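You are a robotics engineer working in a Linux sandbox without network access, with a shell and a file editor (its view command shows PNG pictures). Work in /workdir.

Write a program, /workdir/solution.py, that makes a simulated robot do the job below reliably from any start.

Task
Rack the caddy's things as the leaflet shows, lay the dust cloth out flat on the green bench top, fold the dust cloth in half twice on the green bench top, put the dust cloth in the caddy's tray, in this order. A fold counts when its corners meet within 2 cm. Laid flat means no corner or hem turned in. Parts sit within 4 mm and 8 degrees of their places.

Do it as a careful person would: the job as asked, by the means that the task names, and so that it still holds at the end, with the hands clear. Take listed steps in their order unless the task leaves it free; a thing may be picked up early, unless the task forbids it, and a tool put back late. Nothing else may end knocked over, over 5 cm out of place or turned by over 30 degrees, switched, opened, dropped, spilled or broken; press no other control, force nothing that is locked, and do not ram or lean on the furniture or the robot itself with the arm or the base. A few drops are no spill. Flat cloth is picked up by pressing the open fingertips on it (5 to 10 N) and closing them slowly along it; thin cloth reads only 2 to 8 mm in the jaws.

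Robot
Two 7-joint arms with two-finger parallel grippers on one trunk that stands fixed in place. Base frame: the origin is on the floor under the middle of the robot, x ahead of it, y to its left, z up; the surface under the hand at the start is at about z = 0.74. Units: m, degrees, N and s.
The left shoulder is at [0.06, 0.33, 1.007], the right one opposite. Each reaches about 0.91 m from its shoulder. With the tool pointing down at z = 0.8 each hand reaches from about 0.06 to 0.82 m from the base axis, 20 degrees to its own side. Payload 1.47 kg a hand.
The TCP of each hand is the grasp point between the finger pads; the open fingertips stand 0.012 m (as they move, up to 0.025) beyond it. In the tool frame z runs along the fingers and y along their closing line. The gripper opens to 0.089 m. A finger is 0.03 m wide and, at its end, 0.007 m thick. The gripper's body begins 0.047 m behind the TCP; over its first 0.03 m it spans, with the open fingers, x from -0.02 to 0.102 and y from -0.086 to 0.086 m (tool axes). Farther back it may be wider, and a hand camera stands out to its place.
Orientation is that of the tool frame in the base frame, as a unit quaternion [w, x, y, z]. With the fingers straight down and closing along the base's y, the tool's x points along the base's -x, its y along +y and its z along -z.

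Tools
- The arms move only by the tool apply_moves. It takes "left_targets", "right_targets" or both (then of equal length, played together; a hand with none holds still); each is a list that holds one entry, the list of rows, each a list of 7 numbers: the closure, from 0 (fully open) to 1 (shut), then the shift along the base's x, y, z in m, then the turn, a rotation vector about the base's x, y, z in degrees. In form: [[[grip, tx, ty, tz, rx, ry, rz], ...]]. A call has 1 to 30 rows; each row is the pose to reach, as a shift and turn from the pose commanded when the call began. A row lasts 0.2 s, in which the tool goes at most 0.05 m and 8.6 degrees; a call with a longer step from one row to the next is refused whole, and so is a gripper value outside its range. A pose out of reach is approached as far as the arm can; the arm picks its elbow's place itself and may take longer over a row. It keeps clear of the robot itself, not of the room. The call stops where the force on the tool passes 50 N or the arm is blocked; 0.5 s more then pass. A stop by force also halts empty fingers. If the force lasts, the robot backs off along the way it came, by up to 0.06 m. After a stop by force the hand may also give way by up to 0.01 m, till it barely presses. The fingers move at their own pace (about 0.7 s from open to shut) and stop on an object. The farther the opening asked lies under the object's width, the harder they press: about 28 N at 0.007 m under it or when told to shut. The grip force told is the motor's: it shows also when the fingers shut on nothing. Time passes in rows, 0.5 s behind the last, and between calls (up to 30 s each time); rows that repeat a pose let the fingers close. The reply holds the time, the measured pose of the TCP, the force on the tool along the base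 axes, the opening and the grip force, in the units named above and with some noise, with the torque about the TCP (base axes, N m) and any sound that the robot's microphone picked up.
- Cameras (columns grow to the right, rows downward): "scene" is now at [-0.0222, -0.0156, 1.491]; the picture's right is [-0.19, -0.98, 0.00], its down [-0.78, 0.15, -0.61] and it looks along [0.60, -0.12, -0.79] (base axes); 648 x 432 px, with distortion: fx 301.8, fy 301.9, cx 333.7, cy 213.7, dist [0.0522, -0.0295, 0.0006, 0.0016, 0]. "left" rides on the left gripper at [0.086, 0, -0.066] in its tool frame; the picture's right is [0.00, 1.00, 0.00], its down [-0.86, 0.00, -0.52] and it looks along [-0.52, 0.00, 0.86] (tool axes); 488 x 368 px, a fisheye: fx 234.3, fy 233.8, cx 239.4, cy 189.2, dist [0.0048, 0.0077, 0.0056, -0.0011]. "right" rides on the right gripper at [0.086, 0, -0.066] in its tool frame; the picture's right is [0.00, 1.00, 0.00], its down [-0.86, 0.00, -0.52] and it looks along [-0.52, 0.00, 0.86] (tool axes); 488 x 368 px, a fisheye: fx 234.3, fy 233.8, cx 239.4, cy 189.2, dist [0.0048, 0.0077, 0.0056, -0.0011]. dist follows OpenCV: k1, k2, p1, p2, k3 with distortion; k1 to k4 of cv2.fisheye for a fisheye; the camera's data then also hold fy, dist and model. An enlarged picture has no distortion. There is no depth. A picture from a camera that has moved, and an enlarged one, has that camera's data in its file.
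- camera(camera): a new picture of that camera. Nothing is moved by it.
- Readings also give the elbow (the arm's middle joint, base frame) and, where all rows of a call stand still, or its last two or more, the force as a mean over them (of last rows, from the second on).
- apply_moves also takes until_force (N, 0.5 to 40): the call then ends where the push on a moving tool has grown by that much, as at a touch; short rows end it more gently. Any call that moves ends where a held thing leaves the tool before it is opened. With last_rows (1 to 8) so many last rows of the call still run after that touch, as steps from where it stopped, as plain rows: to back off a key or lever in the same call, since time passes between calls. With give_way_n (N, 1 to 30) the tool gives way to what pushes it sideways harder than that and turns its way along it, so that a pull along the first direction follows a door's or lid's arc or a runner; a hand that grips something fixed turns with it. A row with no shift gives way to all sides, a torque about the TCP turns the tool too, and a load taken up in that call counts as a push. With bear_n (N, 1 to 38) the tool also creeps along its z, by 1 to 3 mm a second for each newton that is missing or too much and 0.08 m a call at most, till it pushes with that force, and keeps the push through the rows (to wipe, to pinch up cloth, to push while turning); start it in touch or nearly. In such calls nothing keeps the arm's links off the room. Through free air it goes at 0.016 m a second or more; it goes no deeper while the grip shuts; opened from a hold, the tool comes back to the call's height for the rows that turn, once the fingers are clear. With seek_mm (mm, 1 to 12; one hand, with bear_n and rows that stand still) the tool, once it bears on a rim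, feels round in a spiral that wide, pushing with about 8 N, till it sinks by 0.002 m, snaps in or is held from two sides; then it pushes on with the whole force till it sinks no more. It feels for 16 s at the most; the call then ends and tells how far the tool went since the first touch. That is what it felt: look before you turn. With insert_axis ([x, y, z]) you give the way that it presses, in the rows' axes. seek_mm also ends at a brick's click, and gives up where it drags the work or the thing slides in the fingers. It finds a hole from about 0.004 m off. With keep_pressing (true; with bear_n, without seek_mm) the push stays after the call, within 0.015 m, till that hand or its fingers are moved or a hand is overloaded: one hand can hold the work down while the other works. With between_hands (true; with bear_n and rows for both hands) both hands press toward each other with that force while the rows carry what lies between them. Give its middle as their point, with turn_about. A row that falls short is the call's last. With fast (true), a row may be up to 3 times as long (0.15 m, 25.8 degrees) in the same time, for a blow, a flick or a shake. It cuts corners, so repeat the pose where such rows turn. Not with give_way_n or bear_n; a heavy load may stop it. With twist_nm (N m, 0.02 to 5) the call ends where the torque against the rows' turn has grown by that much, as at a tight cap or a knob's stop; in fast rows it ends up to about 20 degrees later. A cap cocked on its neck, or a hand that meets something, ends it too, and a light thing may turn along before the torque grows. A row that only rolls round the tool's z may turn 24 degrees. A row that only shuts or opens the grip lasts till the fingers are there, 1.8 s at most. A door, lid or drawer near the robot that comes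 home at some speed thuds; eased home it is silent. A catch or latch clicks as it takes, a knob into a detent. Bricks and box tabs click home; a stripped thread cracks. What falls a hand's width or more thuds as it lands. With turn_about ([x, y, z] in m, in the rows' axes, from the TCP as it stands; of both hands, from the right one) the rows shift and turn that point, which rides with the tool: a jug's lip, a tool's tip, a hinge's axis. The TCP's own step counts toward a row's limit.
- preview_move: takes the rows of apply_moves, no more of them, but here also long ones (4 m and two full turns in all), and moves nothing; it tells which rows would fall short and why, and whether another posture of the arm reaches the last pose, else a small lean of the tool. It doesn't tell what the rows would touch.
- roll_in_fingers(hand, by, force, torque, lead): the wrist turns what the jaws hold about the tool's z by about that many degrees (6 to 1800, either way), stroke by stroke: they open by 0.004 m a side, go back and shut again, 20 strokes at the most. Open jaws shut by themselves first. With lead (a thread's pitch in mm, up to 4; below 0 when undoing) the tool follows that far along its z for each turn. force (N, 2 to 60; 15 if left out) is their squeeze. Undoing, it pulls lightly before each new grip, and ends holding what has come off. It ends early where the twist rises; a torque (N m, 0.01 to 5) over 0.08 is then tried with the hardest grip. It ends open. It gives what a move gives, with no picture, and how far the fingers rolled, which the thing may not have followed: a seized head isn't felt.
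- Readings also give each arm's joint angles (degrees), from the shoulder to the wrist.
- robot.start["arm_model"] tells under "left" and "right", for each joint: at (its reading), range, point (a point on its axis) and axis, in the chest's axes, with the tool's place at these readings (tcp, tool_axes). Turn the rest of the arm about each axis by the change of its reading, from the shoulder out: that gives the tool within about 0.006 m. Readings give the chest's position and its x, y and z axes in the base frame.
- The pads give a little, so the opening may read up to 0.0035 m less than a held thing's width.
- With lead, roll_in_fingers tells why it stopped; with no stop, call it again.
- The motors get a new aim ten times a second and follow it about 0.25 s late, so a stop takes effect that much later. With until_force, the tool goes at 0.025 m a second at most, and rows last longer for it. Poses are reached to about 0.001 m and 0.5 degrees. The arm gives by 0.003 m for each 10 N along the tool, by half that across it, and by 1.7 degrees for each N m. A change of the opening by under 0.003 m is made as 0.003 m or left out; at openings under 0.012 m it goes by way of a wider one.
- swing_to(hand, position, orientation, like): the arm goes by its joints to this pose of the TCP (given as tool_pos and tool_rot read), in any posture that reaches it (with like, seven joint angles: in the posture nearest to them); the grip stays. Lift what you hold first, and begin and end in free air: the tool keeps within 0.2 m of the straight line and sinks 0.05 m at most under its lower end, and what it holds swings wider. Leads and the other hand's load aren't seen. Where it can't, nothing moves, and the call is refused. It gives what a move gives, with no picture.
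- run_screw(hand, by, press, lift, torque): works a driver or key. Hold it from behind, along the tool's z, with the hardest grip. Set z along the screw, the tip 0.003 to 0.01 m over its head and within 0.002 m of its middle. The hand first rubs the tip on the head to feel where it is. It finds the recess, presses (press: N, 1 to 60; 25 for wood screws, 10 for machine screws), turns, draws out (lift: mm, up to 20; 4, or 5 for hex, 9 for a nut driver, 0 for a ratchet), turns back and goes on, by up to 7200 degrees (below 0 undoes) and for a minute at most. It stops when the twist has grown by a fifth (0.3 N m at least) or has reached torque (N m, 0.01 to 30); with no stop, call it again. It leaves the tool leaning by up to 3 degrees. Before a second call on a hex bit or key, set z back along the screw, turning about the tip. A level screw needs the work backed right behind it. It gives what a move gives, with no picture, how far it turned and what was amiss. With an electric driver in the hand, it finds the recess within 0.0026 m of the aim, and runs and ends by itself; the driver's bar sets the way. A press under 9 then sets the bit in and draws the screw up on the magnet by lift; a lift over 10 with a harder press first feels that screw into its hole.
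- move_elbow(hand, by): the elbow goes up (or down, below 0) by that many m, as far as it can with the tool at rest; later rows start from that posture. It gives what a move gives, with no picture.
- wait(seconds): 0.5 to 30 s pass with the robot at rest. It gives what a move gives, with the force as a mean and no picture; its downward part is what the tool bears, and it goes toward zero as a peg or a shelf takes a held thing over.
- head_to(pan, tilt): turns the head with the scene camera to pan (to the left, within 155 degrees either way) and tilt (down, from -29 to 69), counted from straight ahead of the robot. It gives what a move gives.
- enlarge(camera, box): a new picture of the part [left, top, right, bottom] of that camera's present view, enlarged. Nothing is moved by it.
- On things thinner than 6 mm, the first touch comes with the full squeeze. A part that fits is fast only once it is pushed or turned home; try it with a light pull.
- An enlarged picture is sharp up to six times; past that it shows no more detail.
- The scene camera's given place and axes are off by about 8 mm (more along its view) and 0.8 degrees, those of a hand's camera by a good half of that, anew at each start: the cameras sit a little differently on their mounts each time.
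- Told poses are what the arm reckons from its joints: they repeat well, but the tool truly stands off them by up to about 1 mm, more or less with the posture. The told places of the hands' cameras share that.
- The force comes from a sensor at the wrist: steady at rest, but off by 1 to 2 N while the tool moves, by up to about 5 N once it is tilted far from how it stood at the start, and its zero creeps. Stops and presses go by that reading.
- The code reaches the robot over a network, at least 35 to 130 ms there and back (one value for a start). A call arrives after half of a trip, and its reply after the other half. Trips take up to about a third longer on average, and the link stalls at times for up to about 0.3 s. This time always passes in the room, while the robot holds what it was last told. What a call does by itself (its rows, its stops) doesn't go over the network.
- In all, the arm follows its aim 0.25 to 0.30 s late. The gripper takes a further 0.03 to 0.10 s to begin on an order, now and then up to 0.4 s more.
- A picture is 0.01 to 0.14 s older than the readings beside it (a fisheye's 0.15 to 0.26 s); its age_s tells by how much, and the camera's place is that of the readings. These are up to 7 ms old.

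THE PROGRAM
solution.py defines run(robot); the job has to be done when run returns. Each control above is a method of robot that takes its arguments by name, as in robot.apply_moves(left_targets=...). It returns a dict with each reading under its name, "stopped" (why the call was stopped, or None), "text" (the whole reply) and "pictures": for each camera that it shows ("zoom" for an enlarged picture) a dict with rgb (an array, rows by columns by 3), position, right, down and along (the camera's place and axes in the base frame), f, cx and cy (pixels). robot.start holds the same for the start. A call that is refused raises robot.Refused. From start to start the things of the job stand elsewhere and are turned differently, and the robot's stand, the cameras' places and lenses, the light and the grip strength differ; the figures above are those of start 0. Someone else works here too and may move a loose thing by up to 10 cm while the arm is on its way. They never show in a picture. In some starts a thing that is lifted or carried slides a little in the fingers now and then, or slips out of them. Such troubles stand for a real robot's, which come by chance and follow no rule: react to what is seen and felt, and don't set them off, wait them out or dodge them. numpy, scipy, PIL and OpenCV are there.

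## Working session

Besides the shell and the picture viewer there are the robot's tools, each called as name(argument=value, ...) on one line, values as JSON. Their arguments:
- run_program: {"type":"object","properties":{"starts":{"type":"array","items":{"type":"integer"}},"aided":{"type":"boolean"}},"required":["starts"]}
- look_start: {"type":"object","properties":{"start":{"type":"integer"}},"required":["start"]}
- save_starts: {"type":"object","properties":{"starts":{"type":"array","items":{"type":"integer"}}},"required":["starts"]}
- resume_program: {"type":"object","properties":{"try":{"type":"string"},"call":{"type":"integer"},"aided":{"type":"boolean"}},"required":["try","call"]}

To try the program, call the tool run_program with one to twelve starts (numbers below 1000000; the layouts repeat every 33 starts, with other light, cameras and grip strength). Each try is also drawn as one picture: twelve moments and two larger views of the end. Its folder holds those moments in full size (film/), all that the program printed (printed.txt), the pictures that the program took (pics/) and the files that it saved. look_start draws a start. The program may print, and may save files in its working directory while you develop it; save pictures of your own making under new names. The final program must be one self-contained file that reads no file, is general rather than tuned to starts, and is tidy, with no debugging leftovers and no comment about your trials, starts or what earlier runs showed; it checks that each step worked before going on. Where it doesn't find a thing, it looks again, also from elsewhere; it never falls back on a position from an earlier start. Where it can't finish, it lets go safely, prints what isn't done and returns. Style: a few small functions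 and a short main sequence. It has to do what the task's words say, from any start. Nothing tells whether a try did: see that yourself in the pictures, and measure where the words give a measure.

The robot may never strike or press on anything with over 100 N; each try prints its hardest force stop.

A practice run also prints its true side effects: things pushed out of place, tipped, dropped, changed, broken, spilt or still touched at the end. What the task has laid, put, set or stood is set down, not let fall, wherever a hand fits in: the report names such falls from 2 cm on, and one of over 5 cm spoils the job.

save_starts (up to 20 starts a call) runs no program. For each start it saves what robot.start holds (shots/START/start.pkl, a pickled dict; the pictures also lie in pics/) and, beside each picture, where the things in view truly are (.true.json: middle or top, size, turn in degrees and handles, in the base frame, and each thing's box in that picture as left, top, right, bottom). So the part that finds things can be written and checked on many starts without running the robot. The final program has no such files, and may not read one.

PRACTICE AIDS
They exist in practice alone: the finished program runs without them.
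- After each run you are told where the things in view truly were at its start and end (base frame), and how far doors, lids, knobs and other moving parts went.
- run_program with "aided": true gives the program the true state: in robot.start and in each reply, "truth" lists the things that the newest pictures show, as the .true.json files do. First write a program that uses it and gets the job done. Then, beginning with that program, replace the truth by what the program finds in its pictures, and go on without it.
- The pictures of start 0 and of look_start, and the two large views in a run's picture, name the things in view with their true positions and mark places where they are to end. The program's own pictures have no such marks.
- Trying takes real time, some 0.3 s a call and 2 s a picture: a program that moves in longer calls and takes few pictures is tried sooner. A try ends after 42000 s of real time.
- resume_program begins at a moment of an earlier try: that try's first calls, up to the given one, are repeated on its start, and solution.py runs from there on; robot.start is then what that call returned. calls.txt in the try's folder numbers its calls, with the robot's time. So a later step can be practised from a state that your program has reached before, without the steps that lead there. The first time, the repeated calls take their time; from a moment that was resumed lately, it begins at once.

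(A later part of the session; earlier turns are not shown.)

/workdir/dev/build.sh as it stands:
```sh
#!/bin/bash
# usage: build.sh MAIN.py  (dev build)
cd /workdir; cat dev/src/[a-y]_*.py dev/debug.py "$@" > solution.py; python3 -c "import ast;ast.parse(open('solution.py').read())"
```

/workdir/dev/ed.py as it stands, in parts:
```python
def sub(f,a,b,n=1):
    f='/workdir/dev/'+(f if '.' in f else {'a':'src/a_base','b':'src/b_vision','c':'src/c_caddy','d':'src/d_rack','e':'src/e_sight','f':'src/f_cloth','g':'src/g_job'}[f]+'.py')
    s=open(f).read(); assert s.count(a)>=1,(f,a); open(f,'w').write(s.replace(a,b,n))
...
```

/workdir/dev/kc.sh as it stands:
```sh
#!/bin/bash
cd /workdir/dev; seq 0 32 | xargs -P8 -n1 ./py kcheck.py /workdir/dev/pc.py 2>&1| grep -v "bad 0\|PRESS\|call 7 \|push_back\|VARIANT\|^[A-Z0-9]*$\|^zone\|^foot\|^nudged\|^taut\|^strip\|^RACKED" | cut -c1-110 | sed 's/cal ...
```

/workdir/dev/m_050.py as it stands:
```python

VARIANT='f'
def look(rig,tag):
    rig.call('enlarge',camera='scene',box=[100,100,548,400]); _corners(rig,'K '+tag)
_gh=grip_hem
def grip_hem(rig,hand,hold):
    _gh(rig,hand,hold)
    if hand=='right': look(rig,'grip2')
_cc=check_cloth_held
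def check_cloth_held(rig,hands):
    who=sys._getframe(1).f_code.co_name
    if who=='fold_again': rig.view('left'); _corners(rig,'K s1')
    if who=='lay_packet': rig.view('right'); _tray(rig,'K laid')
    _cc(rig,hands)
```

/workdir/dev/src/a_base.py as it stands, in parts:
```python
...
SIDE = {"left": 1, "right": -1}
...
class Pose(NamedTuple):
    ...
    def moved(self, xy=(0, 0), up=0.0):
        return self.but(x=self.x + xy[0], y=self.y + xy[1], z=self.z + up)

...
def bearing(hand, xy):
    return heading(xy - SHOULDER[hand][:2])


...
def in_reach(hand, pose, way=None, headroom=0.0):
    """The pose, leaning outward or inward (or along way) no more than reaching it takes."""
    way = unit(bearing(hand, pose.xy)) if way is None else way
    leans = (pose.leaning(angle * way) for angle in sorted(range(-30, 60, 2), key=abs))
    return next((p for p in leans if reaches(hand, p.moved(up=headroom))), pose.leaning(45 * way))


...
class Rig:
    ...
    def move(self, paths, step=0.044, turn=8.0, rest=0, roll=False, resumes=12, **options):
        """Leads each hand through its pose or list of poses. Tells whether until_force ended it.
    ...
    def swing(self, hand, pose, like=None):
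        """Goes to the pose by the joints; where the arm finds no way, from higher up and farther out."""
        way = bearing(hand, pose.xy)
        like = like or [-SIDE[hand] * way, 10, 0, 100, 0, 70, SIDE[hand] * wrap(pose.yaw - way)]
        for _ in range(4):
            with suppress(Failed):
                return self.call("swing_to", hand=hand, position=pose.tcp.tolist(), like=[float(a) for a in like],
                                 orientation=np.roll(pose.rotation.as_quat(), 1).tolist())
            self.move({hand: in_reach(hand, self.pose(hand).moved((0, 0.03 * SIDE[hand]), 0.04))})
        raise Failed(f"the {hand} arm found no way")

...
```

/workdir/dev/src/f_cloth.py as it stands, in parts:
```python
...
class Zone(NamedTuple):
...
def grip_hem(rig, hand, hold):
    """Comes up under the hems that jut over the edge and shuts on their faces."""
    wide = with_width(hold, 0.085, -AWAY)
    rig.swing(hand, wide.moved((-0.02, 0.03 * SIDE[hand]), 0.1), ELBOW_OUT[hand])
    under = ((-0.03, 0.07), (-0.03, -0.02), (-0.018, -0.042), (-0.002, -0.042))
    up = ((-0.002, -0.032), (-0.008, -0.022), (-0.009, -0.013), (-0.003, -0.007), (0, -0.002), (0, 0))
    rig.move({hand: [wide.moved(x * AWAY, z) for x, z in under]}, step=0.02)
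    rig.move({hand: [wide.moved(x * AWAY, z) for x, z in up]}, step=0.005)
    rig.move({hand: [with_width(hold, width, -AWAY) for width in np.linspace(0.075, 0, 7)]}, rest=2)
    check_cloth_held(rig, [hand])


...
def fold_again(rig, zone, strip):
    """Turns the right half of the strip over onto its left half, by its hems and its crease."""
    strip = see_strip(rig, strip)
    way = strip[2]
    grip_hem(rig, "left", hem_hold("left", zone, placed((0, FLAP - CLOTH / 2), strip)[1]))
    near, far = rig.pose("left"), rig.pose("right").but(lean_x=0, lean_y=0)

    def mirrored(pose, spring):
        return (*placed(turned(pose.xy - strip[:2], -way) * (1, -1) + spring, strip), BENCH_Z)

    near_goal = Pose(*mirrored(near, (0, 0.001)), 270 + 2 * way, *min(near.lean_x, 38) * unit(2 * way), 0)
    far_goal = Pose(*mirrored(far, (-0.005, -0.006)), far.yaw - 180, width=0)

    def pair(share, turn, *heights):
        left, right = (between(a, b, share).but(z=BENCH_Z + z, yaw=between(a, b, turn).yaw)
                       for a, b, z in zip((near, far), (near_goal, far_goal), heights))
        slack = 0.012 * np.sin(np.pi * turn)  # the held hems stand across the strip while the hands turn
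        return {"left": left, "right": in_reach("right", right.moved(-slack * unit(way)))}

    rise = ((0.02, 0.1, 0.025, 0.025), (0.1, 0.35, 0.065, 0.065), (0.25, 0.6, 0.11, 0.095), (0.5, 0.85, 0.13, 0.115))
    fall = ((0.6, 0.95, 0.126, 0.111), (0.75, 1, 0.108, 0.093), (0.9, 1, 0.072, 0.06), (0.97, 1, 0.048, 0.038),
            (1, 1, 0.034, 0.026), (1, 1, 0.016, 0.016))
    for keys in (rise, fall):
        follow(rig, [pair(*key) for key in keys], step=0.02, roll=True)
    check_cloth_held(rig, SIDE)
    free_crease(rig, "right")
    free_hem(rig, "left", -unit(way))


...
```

```bash
cd /workdir/dev; cat > l.py <<'E'
from ed import *
sub('a','''        """Goes to the pose by the joints; where the arm finds no way, from higher up and farther out."""
        way = bearing(hand, pose.xy)
''','''        """Goes to the pose by the joints; where the arm finds no way, both ends move to its own side."""
        way, aside = bearing(hand, pose.xy), (0, 0.03 * SIDE[hand])
''')
sub('a','''            self.move({hand: in_reach(hand, self.pose(hand).moved((0, 0.03 * SIDE[hand]), 0.04))})
''','''            self.move({hand: in_reach(hand, self.pose(hand).moved(aside, 0.04))})
            pose = pose.moved(aside)
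''')
sub('f','wide.moved((-0.02, 0.03 * SIDE[hand]), 0.1)','wide.moved((-0.02, 0.06 * SIDE[hand]), 0.1)')
sub('f','mirrored(near, (0, 0.001))','mirrored(near, (0, 0.005))')
sub('f','mirrored(far, (-0.005, -0.006))','mirrored(far, (-0.005, -0.004))')
E
python3 l.py; cd ..; grep -n "rig.swing\|self.swing" dev/src/*.py | cut -c1-170; cat dev/src/b_vision.py dev/src/c_caddy.py dev/src/d_rack.py
```

```text
dev/src/a_base.py:212:        self.swing(hand, Pose(0.22, 0.68 * SIDE[hand], 1.06, 65 * SIDE[hand]))
dev/src/c_caddy.py:152:    rig.swing("right", overview(frame, bearing("right", frame[:2])))
dev/src/f_cloth.py:50:    rig.swing("left", Pose(0.4, 0.45, 1.0, 0))
dev/src/f_cloth.py:51:    rig.swing("right", Pose(0.45, -0.2, 1.02, 0))
dev/src/f_cloth.py:165:        rig.swing(hand, in_reach(hand, holds[hand].but(z=0.9)))
dev/src/f_cloth.py:286:    rig.swing(hand, wide.moved((-0.02, 0.06 * SIDE[hand]), 0.1), ELBOW_OUT[hand])


# ------------------------------------------------------------------- vision

BENCH_COLOUR = np.array([105, 120, 85], np.float32)  # all pictures are balanced to this


class View:
    """A picture and its camera. mount is the camera's shift and turn from its told place."""

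    def __init__(self, picture, mount):
        self.picture, self.mount = picture, mount
        self.rgb = picture["rgb"].astype(np.float32) + 1
        self.axes = np.array([picture["right"], picture["down"], picture["along"]])
        self.position = np.array(picture["position"])

    def pixels(self, points, mount=None):
        mount = self.mount if mount is None else mount
        local = ((points - self.position) @ self.axes.T - mount[:3]) @ Rotation.from_rotvec(mount[3:]).as_matrix()
        flat = local[..., :2] / np.maximum(local[..., 2:], 1e-3)
        radius = np.linalg.norm(flat, axis=-1, keepdims=True) + 1e-9
        model, k = self.picture.get("model"), self.picture.get("dist")
        if model == "fisheye":
            angle = np.arctan(radius)
            flat = flat * angle / radius * np.polyval([*k[::-1], 1], angle ** 2)
        elif model == "radial":
            square, skew = np.minimum(radius ** 2, 2.5), np.array([k[3], k[2]])
            flat = flat * (np.polyval([k[4], k[1], k[0], 1], square) + 2 * (flat @ skew)[..., None]) + square * skew
        focus = [self.picture["f"], self.picture.get("fy", self.picture["f"])]
        return flat * focus + [self.picture["cx"], self.picture["cy"]]

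    def plan(self, points, z):
        """The colours at these points of a level plane; black outside the picture."""
        pixels = self.pixels(np.dstack([points, np.full(points.shape[:2], z)]))
        return cv2.remap(self.rgb, pixels.astype(np.float32), None, cv2.INTER_LINEAR)


def grid(centre, half, cell):
    """Points of a level rectangle: x along the columns, y along the rows."""
    x, y = (np.arange(-h, h, cell) for h in np.broadcast_to(half, 2))
    return np.dstack(np.meshgrid(x, y)) + centre


def chroma(rgb):
    rgb = np.log(np.maximum(rgb, 1.0))
    return rgb[..., ::2] - rgb[..., 1:2]


def likeness(rgb, colour, spread):
    return np.exp(-0.5 * (distance(chroma(rgb), chroma(np.array(colour, float))) / spread) ** 2)


def bench_colour(view):
    """The commonest of the greener colours on the plane of the bench."""
    rgb = view.plan(grid((0.7, 0), (0.3, 0.55), 0.008), BENCH_Z).reshape(-1, 3)
    rgb = rgb[rgb.min(axis=1) > 20]
    greenness = -chroma(rgb).max(axis=1)
    return np.median(rgb[greenness > np.percentile(greenness, 98) - 0.09], axis=0)


def side_edges(corners, z, count):
    """Edge samples (x, y, z, inward x, inward y) along a face that lies left of these corners."""
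    samples = []
    for a, b in zip(corners, corners[1:]):
        inward = unit(heading(np.subtract(b, a)) + 90)
        samples += [(*point, z, *inward) for point in np.linspace(a, b, count + 2)[1:-1]]
    return np.array(samples)


def box_edges(centre, half, z, count, hole=False):
    corners = centre + np.multiply(half, [(-1, -1), (1, -1), (1, 1), (-1, 1), (-1, -1)])
    return side_edges(corners[::-1] if hole else corners, z, count)


def round_edges(centre, radius, z, count, hole=False):
    outward = unit(np.arange(count) * 360 / count).T
    return np.c_[centre + radius * outward, np.full(count, z), outward if hole else -outward]


def edges_at(edges, frame):
    return np.c_[placed(edges[:, :2], frame), edges[:, 2], turned(edges[:, 3:], frame[2])]


def match_edges(shade, points, edges, yaws):
    """For each point of a plan: how well a bright face with these edges fits there, and at what yaw."""
    cell = points[0, 1, 0] - points[0, 0, 0]
    slope = np.dstack(np.gradient(cv2.GaussianBlur(shade.astype(np.float32), (0, 0), 1.0))[::-1])
    slope /= np.linalg.norm(slope, axis=2, keepdims=True) + 4
    half = int(distance(edges[:, :2], 0).max() / cell) + 2
    scores = []
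    for yaw in yaws:
        samples = edges_at(edges, (0, 0, yaw))
        kernel = np.zeros((2 * half + 1, 2 * half + 1, 2), np.float32)
        np.add.at(kernel, tuple(np.round(samples[:, 1::-1].T / cell).astype(int) + half), samples[:, 3:])
        scores.append(sum(cv2.filter2D(slope[..., i], -1, kernel[..., i], borderType=cv2.BORDER_CONSTANT)
                          for i in range(2)) / len(edges))
    return np.max(scores, axis=0), np.array(yaws)[np.argmax(scores, axis=0)]


def trace_edges(view, shade, edges, mount, span):
    """Seeks the edges within span pixels: which are found, where, their normals, how many are in view."""
    points, inward = edges[:, :3], np.c_[edges[:, 3:], np.zeros(len(edges))]
    pixels = view.pixels(points, mount)
    along = view.pixels(points + 1e-3 * np.cross(inward, [0, 0, 1]), mount) - pixels
    along /= np.linalg.norm(along, axis=1, keepdims=True) + 1e-9
    across = along[:, ::-1] * [1, -1]
    offsets = np.arange(-span, span + 0.1, 0.5)
    lines = [pixels[:, None] + offsets[:, None] * across[:, None] + s * along[:, None] for s in (-1.5, 0, 1.5)]
    values = map_coordinates(shade, np.array(lines).T[::-1], order=1, cval=-1e4).mean(axis=2).T
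    slope = np.gradient(values, 0.5, axis=1)
    peak = slope.argmax(axis=1).clip(1, len(offsets) - 2)
    before, top, after = (slope[np.arange(len(peak)), peak + d] for d in (-1, 0, 1))
    side_hidden = ((view.position - points) * inward).sum(axis=1) > -0.015
    in_view = side_hidden & (values.min(axis=1) > -300)
    found = in_view & (top > 4) & (top >= before) & (top >= after)
    offset = offsets[peak] + 0.25 * (before - after) / np.minimum(before - 2 * top + after, -1e-6)
    return found, (pixels + offset[:, None] * across)[found], across[found], in_view.sum()


def fit_edges(views, shading, edges, frame, spans, mount_play=1e-6):
    """Fits a frame (x, y, yaw) and the camera's mount to the edges; adds the share of them that fit."""
    shades = [cv2.GaussianBlur(shading(view.rgb).astype(np.float32), (0, 0), 0.7) for view in views]
    guess = state = np.r_[frame, views[0].mount]
    play = np.r_[0.02, 0.02, 10, np.repeat([mount_play, 2 * mount_play], 3)]
    for span in spans:
        traces = [trace_edges(view, shade, edges_at(edges, state), state[3:], span)
                  for view, shade in zip(views, shades)]

        def misses(trial):
            points = edges_at(edges, trial)[:, :3]
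            return np.concatenate([((view.pixels(points[found], trial[3:]) - pixels) * normals).sum(axis=1)
                                   for view, (found, pixels, normals, _) in zip(views, traces)])

        slopes = np.array([(misses(state + change) - misses(state)) / 0.01 for change in 0.01 * np.diag(play)]).T
        for tolerance in (span / 2, span / 4, span / 8, span / 8):
            miss = misses(state)
            weighted = slopes.T / (1 + (miss / tolerance) ** 2)
            gradient = weighted @ miss + (state - guess) / play
            state = state - play * np.linalg.solve(weighted @ slopes + np.eye(9), gradient)
    return state[:3], state[3:], np.sum(abs(misses(state)) < 0.8) / max(sum(t[3] for t in traces), len(edges) / 3)


# ------------------------------------------------- the caddy and its things
# The caddy's frame has its origin in the middle of the tray and y toward the rack.

TRAY_Z, RACK_Z, WALL_Z, PIN_Z = 0.746, 0.766, 0.776, 0.811
WELL = 0.022  # its radius
CADDY_MIDDLE = np.array([0, 0.057])
CADDY_CORNERS = np.array([(-0.118, -0.118), (0.118, -0.118), (0.118, 0.232), (-0.118, 0.232)])
CADDY_EDGES = np.vstack([
    side_edges([(-0.118, 0.115), *CADDY_CORNERS[:2], (0.118, 0.115)], WALL_Z, 20),
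    side_edges([(0.118, 0.125), *CADDY_CORNERS[2:], (-0.118, 0.125)], RACK_Z, 16),
    box_edges((0, 0), (0.112, 0.112), WALL_Z, 20, hole=True),
    box_edges((0.03, 0.2033), (0.0285, 0.0135), RACK_Z, 6, hole=True),
    *(round_edges((x, 0.1468), WELL, RACK_Z, 24, hole=True) for x in (-0.072, 0, 0.072))])
CADDY_WALLS = box_edges((0, 0), (0.115, 0.115), WALL_Z, 21)
CADDY_COLUMNS = np.array([(-0.036, 0.2033, 0.012, PIN_Z), (-0.09, 0.2033, 0.004, PIN_Z), (0.09, 0.2033, 0.004, PIN_Z),
                          *((x, y, 0.003, WALL_Z) for x, y in CADDY_WALLS[:, :2]),  # x, y, radius, top
                          *((x, 0.174, 0.062, RACK_Z) for x in (-0.06, 0, 0.06))])


@dataclass(eq=False)
class Thing:
    name: str
    colour: tuple      # of its top
    edges: np.ndarray  # of its top
    width: float
    height: float
    squeeze: float     # how far under its width the jaws are asked to close
    place: tuple       # in the caddy's frame
    seat: float        # the height of its foot when racked
    entry: float       # the height at which its foot meets the rack
    round: bool = True

    @property
    def radius(self):
        return self.width / 2 if self.round else 0.029

    @property
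    def turns(self):
        """The turns of the hand at which it can be held."""
        return range(0, 360, 5 if self.round else 180)

    def shading(self, rgb):
        return likeness(rgb, self.colour, 0.22) * rgb.sum(axis=-1) * (80 / sum(self.colour))


TAPE = np.vstack([round_edges((0, 0), 0.0234, 0, 36), round_edges((0, 0), 0.0146, 0, 18, hole=True)])
SLEEVE = np.vstack([round_edges((0, 0), 0.0177, 0, 36), round_edges((0, 0), 0.008, 0, 18, hole=True)])
POT, SPONGE = round_edges((0, 0), 0.0204, 0, 36), box_edges((0, 0), (0.024, 0.009), 0, 12)
THINGS = [  # in the leaflet's order
    Thing("yellow tape", (175, 149, 49), TAPE, 0.048, 0.024, 0.005, (-0.036, 0.2033), RACK_Z, PIN_Z),
    Thing("purple tape", (105, 77, 103), TAPE, 0.048, 0.024, 0.005, (-0.036, 0.2033), RACK_Z + 0.024, PIN_Z),
    Thing("sponge", (176, 148, 47), SPONGE, 0.024, 0.075, 0.011, (0.03, 0.2033), TRAY_Z, RACK_Z, round=False),
    Thing("sleeve", (158, 151, 116), SLEEVE, 0.035, 0.1, 0.014, (0.09, 0.2033), RACK_Z, PIN_Z),
    Thing("sleeve", (158, 151, 116), SLEEVE, 0.035, 0.1, 0.014, (-0.09, 0.2033), RACK_Z, PIN_Z),
    Thing("blue pot", (91, 101, 129), POT, 0.042, 0.056, 0.005, (-0.072, 0.1468), TRAY_Z, RACK_Z),
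    Thing("green pot", (83, 119, 63), POT, 0.042, 0.056, 0.005, (0, 0.1468), TRAY_Z, RACK_Z),
    Thing("red pot", (155, 70, 56), POT, 0.042, 0.056, 0.005, (0.072, 0.1468), TRAY_Z, RACK_Z)]


def woodiness(rgb):
    return rgb @ np.array([1, -0.5, -0.3], np.float32)


def search_caddy(view, centre, half):
    """The caddy's rough frame within half of centre."""
    points = grid(centre, np.add(half, 0.25), 0.004)
    score, yaw = match_edges(woodiness(view.plan(points, 0.772)), points, CADDY_EDGES, np.arange(-180, 180, 3))
    best = np.unravel_index(score.argmax(), score.shape)
    return np.r_[points[best], yaw[best]]


def fit_caddy(view, guess):
    """The caddy's frame in this view, or None."""
    frame, _, share = fit_edges([view], woodiness, CADDY_EDGES, guess, (6, 3, 2))
    if share < 0.5:
        frame, _, share = fit_edges([view], woodiness, CADDY_EDGES, search_caddy(view, guess[:2], 0.12), (8, 6, 3, 2))
    return frame if share > 0.4 else None


def find_top(view, thing, z, centre, half, avoid=(), least=0.35):
    """The thing's top (x, y, yaw, z) within half of centre, or None unless this share of its edges shows."""
    points = grid(centre, half + 0.035, 0.0015)
    edges = thing.edges + [0, 0, z, 0, 0]
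    score, yaw = match_edges(thing.shading(view.plan(points, z)), points, edges, range(0, 1 if thing.round else 180, 4))
    score[abs(points - centre).max(axis=2) > half] = 0
    for spot in avoid:
        score[distance(points, spot[:2]) < 0.033] = 0
    best = np.unravel_index(score.argmax(), score.shape)
    frame, _, share = fit_edges([view], thing.shading, edges, np.r_[points[best], yaw[best]], (4, 3, 2))
    return np.r_[frame, z] if score[best] > 0.45 and share > least else None


class Survey:
    """The caddy's frame, its racked things and where the loose ones stand, from one view.

    What was racked before counts as racked unless it is seen elsewhere.
    """

    def __init__(self, view, frame, racked_before):
        self.frame, self.loose = frame, {}
        self.racked = [thing for thing in THINGS if self._seated(view, thing)]
        if THINGS[1] in self.racked:  # the purple tape hides the yellow one that bears it
            self.racked = list(dict.fromkeys([THINGS[0], *self.racked]))
        for thing in sorted(THINGS, key=racked_before.__contains__):
            if thing not in self.racked:
                self._seek(view, thing, [placed(t.place, frame) for t in (thing, *self.racked, *racked_before)])
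        self.seen = len(self.racked) + len(self.loose)
        self.racked += [thing for thing in racked_before if thing not in (*self.racked, *self.loose)]

    def _seated(self, view, thing):
        place = placed(thing.place, self.frame)
        top = find_top(view, thing, thing.seat + thing.height, place, 0.006, least=0.55)
        return top is not None and distance(top[:2], place) < 0.005

    def _seek(self, view, thing, taken):
        """Looks for the thing in the tray and, if it is too wide for the wells, on the rack."""
        middle = placed(CADDY_MIDDLE, self.frame)
        for floor in (TRAY_Z, RACK_Z):
            spot = find_top(view, thing, floor + thing.height, middle, 0.2, [*taken, *self.loose.values()])
            if spot is not None:
                on_rack = thing.radius > WELL and turned(spot[:2] - self.frame[:2], -self.frame[2])[1] > 0.112
                if on_rack == (floor == RACK_Z):
                    self.loose[thing] = spot
                    return

    def follow(self, frame):
        """Takes note that the caddy, with all in it, now stands at this frame."""
        turn = frame[2] - self.frame[2]
        self.loose = {thing: np.r_[frame[:2] + turned(spot[:2] - self.frame[:2], turn), spot[2] + turn, spot[3]]
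                      for thing, spot in self.loose.items()}
        self.frame = frame

    def obstacles(self, apart_from=(0, 0), by=0.015):
        """Upright columns (x, y, radius, top) that the hand has to miss."""
        columns = np.array([
            *np.c_[placed(CADDY_COLUMNS[:, :2], self.frame), CADDY_COLUMNS[:, 2:]],
            *((*placed(t.place, self.frame), t.radius, t.seat + t.height) for t in self.racked),
            *((*spot[:2], t.radius, spot[3]) for t, spot in self.loose.items())])
        return columns[distance(columns[:, :2], apart_from) > by]


def overview(frame, yaw):
    return in_reach("right", Pose(*placed((0, 0.04), frame) - 0.016 * unit(yaw), 0.95, yaw))


def find_caddy(rig):
    """The caddy's rough frame, from the head."""
    rig.park("right")
    frame = search_caddy(rig.view("scene"), (0.62, -0.3), (0.25, 0.5))
    rig.swing("right", overview(frame, bearing("right", frame[:2])))
    return frame


def calibrate(rig, guess):
    """Finds how the right camera sits on its mount, from three sides; gives the caddy's frame."""
    views = []
    for turn in (0, -80, 80):
        rig.move({"right": overview(guess, bearing("right", guess[:2]) + turn)}, rest=1)
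        views.append(rig.view("right"))
    guess = search_caddy(views[0], guess[:2], 0.12)
    frame, mount, share = fit_edges(views, woodiness, CADDY_EDGES, guess, (10, 6, 4, 3, 2), 0.004)
    if share < 0.5:
        raise Failed("the caddy was not found")
    rig.mounts["right"] = mount
    return frame


def survey_caddy(rig, guess, racked=()):
    """Looks at the caddy from one side after another, till all its things are accounted for."""
    surveys = []
    for turn in (0, 180, 90, 270):
        yaw = wrap(guess[2], bearing("right", guess[:2]), 180) + turn
        yaw = bearing("right", guess[:2]) + np.clip(wrap(yaw - bearing("right", guess[:2])), -150, 150)
        rig.move({"right": overview(guess, yaw)}, rest=1)
        view = rig.view("right")
        frame = fit_caddy(view, guess)
        guess = find_caddy(rig) if frame is None else frame
        if frame is not None:
            surveys.append(Survey(view, frame, racked))
            racked = surveys[-1].racked
            if surveys[-1].seen == len(THINGS):
                break
    if not surveys:
        raise Failed("the caddy was not found")
    return max(surveys, key=lambda survey: (len(survey.racked) + len(survey.loose), survey.seen))


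# ------------------------------------------------- sliding the caddy, racking

GRIP_DEPTH = 0.015  # of the fingertips under a thing's top
HOVER_Z = 0.89
HEADROOM = 0.018  # under a carried thing, which may slide down in the fingers
NUDGES = 0.0015 * np.array([(0, 0), (1, 0), (-1, 0), (0, 1), (0, -1),
                            (1, 1), (-1, 1), (-1, -1), (1, -1), (2, 0), (-2, 0)])


def gaps(pose, obstacles, load=None):
    """How far each part of the upright hand, and its load, is beside and over each column."""
    jaw = pose.width / 2
    parts = [(0, 0.015, 0.015, jaw + 0.012), (0.02, 0.015, 0.015, jaw + 0.02), (0.04, 0.02, 0.02, jaw + 0.035),
             (0.071, 0.02, 0.102, 0.086), (0.1, 0.04, 0.11, 0.086)]  # height over the tips, back, front, side
    if load:
        parts.append((GRIP_DEPTH - load.height, load.radius, load.radius, load.width / 2))
    rise, back, front, side = np.array(parts).T[..., None]
    x, y = turned(obstacles[:, :2] - pose.xy, -pose.yaw).T
    beside = np.hypot(x - x.clip(-back, front), y - y.clip(-side, side)) - obstacles[:, 2]
    return beside, pose.z + rise - obstacles[:, 3]


def clearance(pose, obstacles):
    return np.maximum(*gaps(pose, obstacles)).min()


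def clearest(pose, turns, obstacles, like):
    """The pose, turned so that the hand has room and then so that its yaw is near like."""
    poses = [pose.but(yaw=wrap(pose.yaw + turn, bearing("right", pose.xy))) for turn in turns]
    return max((p for p in poses if abs(p.yaw - bearing("right", p.xy)) < 168),
               key=lambda p: min(clearance(p, obstacles), 0.012) - 1e-5 * abs(p.yaw - like))


def riding(pose, frame, goal):
    """Where a pose that rides with the frame is once that has come to the goal."""
    turn = wrap(goal[2] - frame[2])
    x, y = goal[:2] + turned(pose.xy - frame[:2], turn)
    return pose.but(x=x, y=y, yaw=pose.yaw + turn)


def wall_hold(survey, goal):
    """A free hold on the tray's wall from which the caddy follows best to the goal."""
    way = heading(goal[:2] - survey.frame[:2])

    def cost(pose):
        ahead, aside = turned(pose.xy - placed(CADDY_MIDDLE, survey.frame), -way)
        room = min(clearance(pose, survey.obstacles()[len(CADDY_COLUMNS):]), 0.008)
        end = riding(pose, survey.frame, goal)
        out_of_reach = sum(not reaches("right", between(pose, end, part).moved(up=0.06)) for part in (0, 0.3, 1))
        return abs(aside) - 0.1 * ahead - 20 * room + out_of_reach

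    plain = (CADDY_WALLS[:, 1] < 0.09) & (abs(CADDY_WALLS[:, :2]).min(axis=1) < 0.09)  # off the rack and the corners
    return min((Pose(*wall[:2], 0.762, heading(wall[3:]) + turn, width=0.022)
                for wall in edges_at(CADDY_WALLS[plain], survey.frame) for turn in (-90, 90)), key=cost)


def slide_caddy(rig, survey, goal):
    """Slides the caddy till its frame is at the goal; gives the survey made there."""
    for _ in range(5):
        if distance(goal[:2], survey.frame[:2]) < 0.012 and abs(wrap(goal[2] - survey.frame[2])) < 10:
            return survey
        hold = wall_hold(survey, goal)
        rig.move({"right": [in_reach("right", hold.but(z=HOVER_Z + 0.02))]}, rest=1)
        frame = fit_caddy(rig.view("right"), survey.frame)
        if frame is not None and distance(frame[:2], survey.frame[:2]) < 0.004:
            rig.move({"right": [hold.moved(up=0.06), hold.moved(up=0.022)]})
            if not rig.move({"right": hold}, until_force=5):
                rig.grip("right", 0)
                if rig.holds("right", 0.008):
                    rig.move({"right": riding(hold.but(width=0), survey.frame, goal)}, step=0.012, turn=2)
                    frame = goal
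            rig.let_go("right", hold.width, HOVER_Z + 0.02)
        survey = survey_caddy(rig, survey.frame if frame is None else frame, survey.racked)
    raise Failed("the caddy could not be slid to its place")


def racking_spot(survey, edge):
    """The caddy's nearest frame, nearer or to the right, where the upright hand reaches all over it."""
    places = placed([thing.place for thing in THINGS], survey.frame)
    spots = np.vstack([places, *(spot[:2] for spot in survey.loose.values())])

    def cost(shift):
        too_far = distance(spots + shift, SHOULDER["right"][:2]).max() - 0.685
        overhang = edge - shift[0] - min(placed(CADDY_MIDDLE, survey.frame)[0] - 0.08, places[:, 0].min() + 0.02)
        return distance(shift, 0) + 10 * max(too_far, 0) + 20 * max(overhang, 0)

    return survey.frame + (*min(-grid((0.15, 0.15), 0.15, 0.005).reshape(-1, 2), key=cost), 0)


def free_hold(thing, spot, obstacles, like):
    hold = Pose(*spot[:2], spot[3] - GRIP_DEPTH, spot[2], width=thing.width + 0.014)
    return clearest(hold, thing.turns, obstacles, like)


def make_room(rig, thing, hold, obstacles):
    """Draws a hemmed-in tape by its top to a spot nearby where the fingers fit round it."""
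    def merit(shift):
        way = np.linspace(hold.xy, hold.xy + shift, 4)[1:, None]
        overlap = thing.radius - np.min(distance(way, obstacles[:, :2]) - obstacles[:, 2])
        room = clearance(free_hold(thing, (*way[-1, 0], 0, hold.z + GRIP_DEPTH), obstacles, hold.yaw), obstacles)
        return min(room, 0.006) - max(overlap, 0) - 0.03 * distance(shift, 0)

    shift = max((length * unit(angle) for length in (0.015, 0.03, 0.045) for angle in range(0, 360, 20)), key=merit)
    start = clearest(hold.but(width=0.024).moved(up=GRIP_DEPTH), range(0, 360, 10), obstacles, hold.yaw)
    draw(rig, {"right": start.moved(shift)}, {"right": shift})
    rig.move({"right": rig.pose("right").but(z=HOVER_Z)})


def take(rig, thing, survey):
    """Picks the thing up; tells whether that worked."""
    spot = survey.loose[thing]
    top, obstacles = spot[3], survey.obstacles(spot[:2])
    hold = free_hold(thing, spot, obstacles, rig.pose("right").yaw)
    if top < WALL_Z and clearance(hold, obstacles) < 0:
        make_room(rig, thing, hold, obstacles)
        return False
    rig.move({"right": in_reach("right", hold.moved(-CAMERA_OFFSET * unit(hold.yaw)).but(z=HOVER_Z))}, rest=1)
    seen = find_top(rig.view("right"), thing, top, spot[:2], 0.01)
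    if seen is None or distance(seen[:2], spot[:2]) > 0.008:
        return False
    hold = hold.but(x=seen[0], y=seen[1], yaw=hold.yaw if thing.round else wrap(seen[2], hold.yaw, 180))
    rig.move({"right": [hold.but(z=HOVER_Z), hold.but(z=top + 0.012)]})
    if not rig.move({"right": hold}, until_force=5):
        rig.grip("right", thing.width - thing.squeeze)
        if rig.holds("right", thing.width):
            return True
    rig.let_go("right", hold.width, HOVER_Z)
    return False


def carry(rig, thing, end, survey):
    """Carries the held thing to over this pose, on the way that lets it stay lowest."""
    start, obstacles = rig.pose("right").moved(up=0.015), survey.obstacles(survey.loose[thing][:2])

    def lift_at(pose):
        beside, over = gaps(pose, obstacles, thing)
        return np.max(HEADROOM - over, where=beside < 0.006, initial=0)

    def way(via):
        poses = [Pose(*p).but(z=start.z) for p in (*np.linspace(start, via, 9), *np.linspace(via, end, 9)[1:])]
        lifts = np.maximum.accumulate([0, *map(lift_at, poses[1:]), end.z - start.z])
        return [p.moved(up=lift) for k, p in enumerate(poses) for lift in lifts[k:k + 2]]

    def cost(poses):
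        return distance(np.diff(poses, axis=0)[:, :2], 0) @ (np.array(poses)[1:, 2] - start.z + 0.03) ** 3

    vias = [start.but(x=x, y=y, yaw=yaw) for x, y in grid((start.xy + end.xy) / 2, 0.09, 0.0125).reshape(-1, 2)
            for yaw in np.linspace(start.yaw, end.yaw, 3) if reaches("right", Pose(x, y, end.z, yaw))]
    poses = min(map(way, vias), key=cost)
    rig.move({"right": [p for p, q in zip(poses, [None, *poses]) if p != q]}, step=0.025, rest=1)


def insert(rig, thing, seat):
    """Lowers the held thing into its place, feeling round for the hole or pin; tells whether it went in."""
    entry = seat.moved(up=thing.entry - thing.seat)
    rim = entry.z + 0.003
    for nudge in turned(NUDGES, seat.yaw):
        if not rig.holds("right", thing.width):
            return False
        now = rig.pose("right")
        rig.move({"right": [now.moved(up=0.004), entry.moved(nudge).but(z=min(now.z + 0.004, entry.z + HEADROOM))]})
        if not rig.move({"right": entry.moved(nudge, -0.006)}, step=0.002, until_force=3):
            rig.move({"right": seat.moved(nudge, -0.002)}, until_force=6)
        if rig.pose("right").z < min(rim - 0.0085, seat.z + 0.02):
            return True
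        rim = rig.pose("right").z
        if rim > entry.z + 0.005:  # it has slid in the fingers
            break
    return False


def over_place(rig, thing, survey):
    """Carries the held thing to over its place; gives the pose in which it will sit there."""
    for _ in range(3):
        now, place = rig.pose("right"), placed(thing.place, survey.frame)
        seat = Pose(*place, thing.seat + thing.height - GRIP_DEPTH, survey.frame[2], width=thing.width + 0.01)
        seat = clearest(seat, thing.turns, survey.obstacles(place), now.yaw).but(width=now.width)
        carry(rig, thing, seat.moved(up=thing.entry - thing.seat + HEADROOM), survey)
        frame = fit_caddy(rig.view("right"), survey.frame)
        shift = np.zeros(2) if frame is None else placed(thing.place, frame) - place
        if distance(shift, 0) < 0.006:
            break
        survey.follow(frame)
    return seat.moved(0.7 * shift)


def put(rig, thing, survey):
    """Sets the held thing down in its place or, failing that, back where it stood; tells whether it went in."""
    grasp = rig.pose("right")
    seated = insert(rig, thing, over_place(rig, thing, survey))
    if not seated and rig.holds("right", thing.width):
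        back = grasp.moved(survey.loose[thing][:2] - grasp.xy)
        carry(rig, thing, back.moved(up=HEADROOM), survey)
        rig.move({"right": back.moved(up=-0.012)}, step=0.002, until_force=3)
    rig.let_go("right", thing.width + 0.01, HOVER_Z)
    return seated


def rack_things(rig, survey, edge):
    """Racks the things in the leaflet's order; gives the last survey."""
    for _ in range(3 * len(THINGS)):
        survey = slide_caddy(rig, survey, racking_spot(survey, edge))
        thing = next((thing for thing in THINGS if thing not in survey.racked), None)
        if thing is None:
            return survey
        if thing not in survey.loose:
            raise Failed(f"the {thing.name} was not found")
        seated = take(rig, thing, survey) and put(rig, thing, survey)
        survey = survey_caddy(rig, survey.frame, survey.racked + [thing] * seated)
    raise Failed("not all things could be racked")
```

```bash
cd /workdir; dev/build.sh dev/m_050.py; timeout 550 dev/kc.sh 300 | grep -v "^ *[0-9]* corner " | tail -12; cat dev/src/[a-y]_*.py > solution.py; cp solution.py dev/final_v4.py; awk 'length>120' solution.py | wc -l; python3 -m pyflakes solution.py 2>&1 | head
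```

```text
      4 -
      2 UNREACHABLE  right [0.818 0.1   0.752] 0.01 [ 48. 109. -95.  27.  -2.  20.  19.]
      1 UNREACHABLE  right [0.818 0.1   0.752] 0.01 [ 48. 108. -94.  27.  -4.  20.  20.]
      1 UNREACHABLE  left [0.26  0.115 0.798] 0.005 [ 10. -27.  45. 179. -34.  -2. -15.]
      1 ARMS CLOSE  0.122 ['fold_again', 'grip_hem', 'grip_hem']
      1    in free_hem fold_again 7
0
python3.13: No module named pyflakes
```

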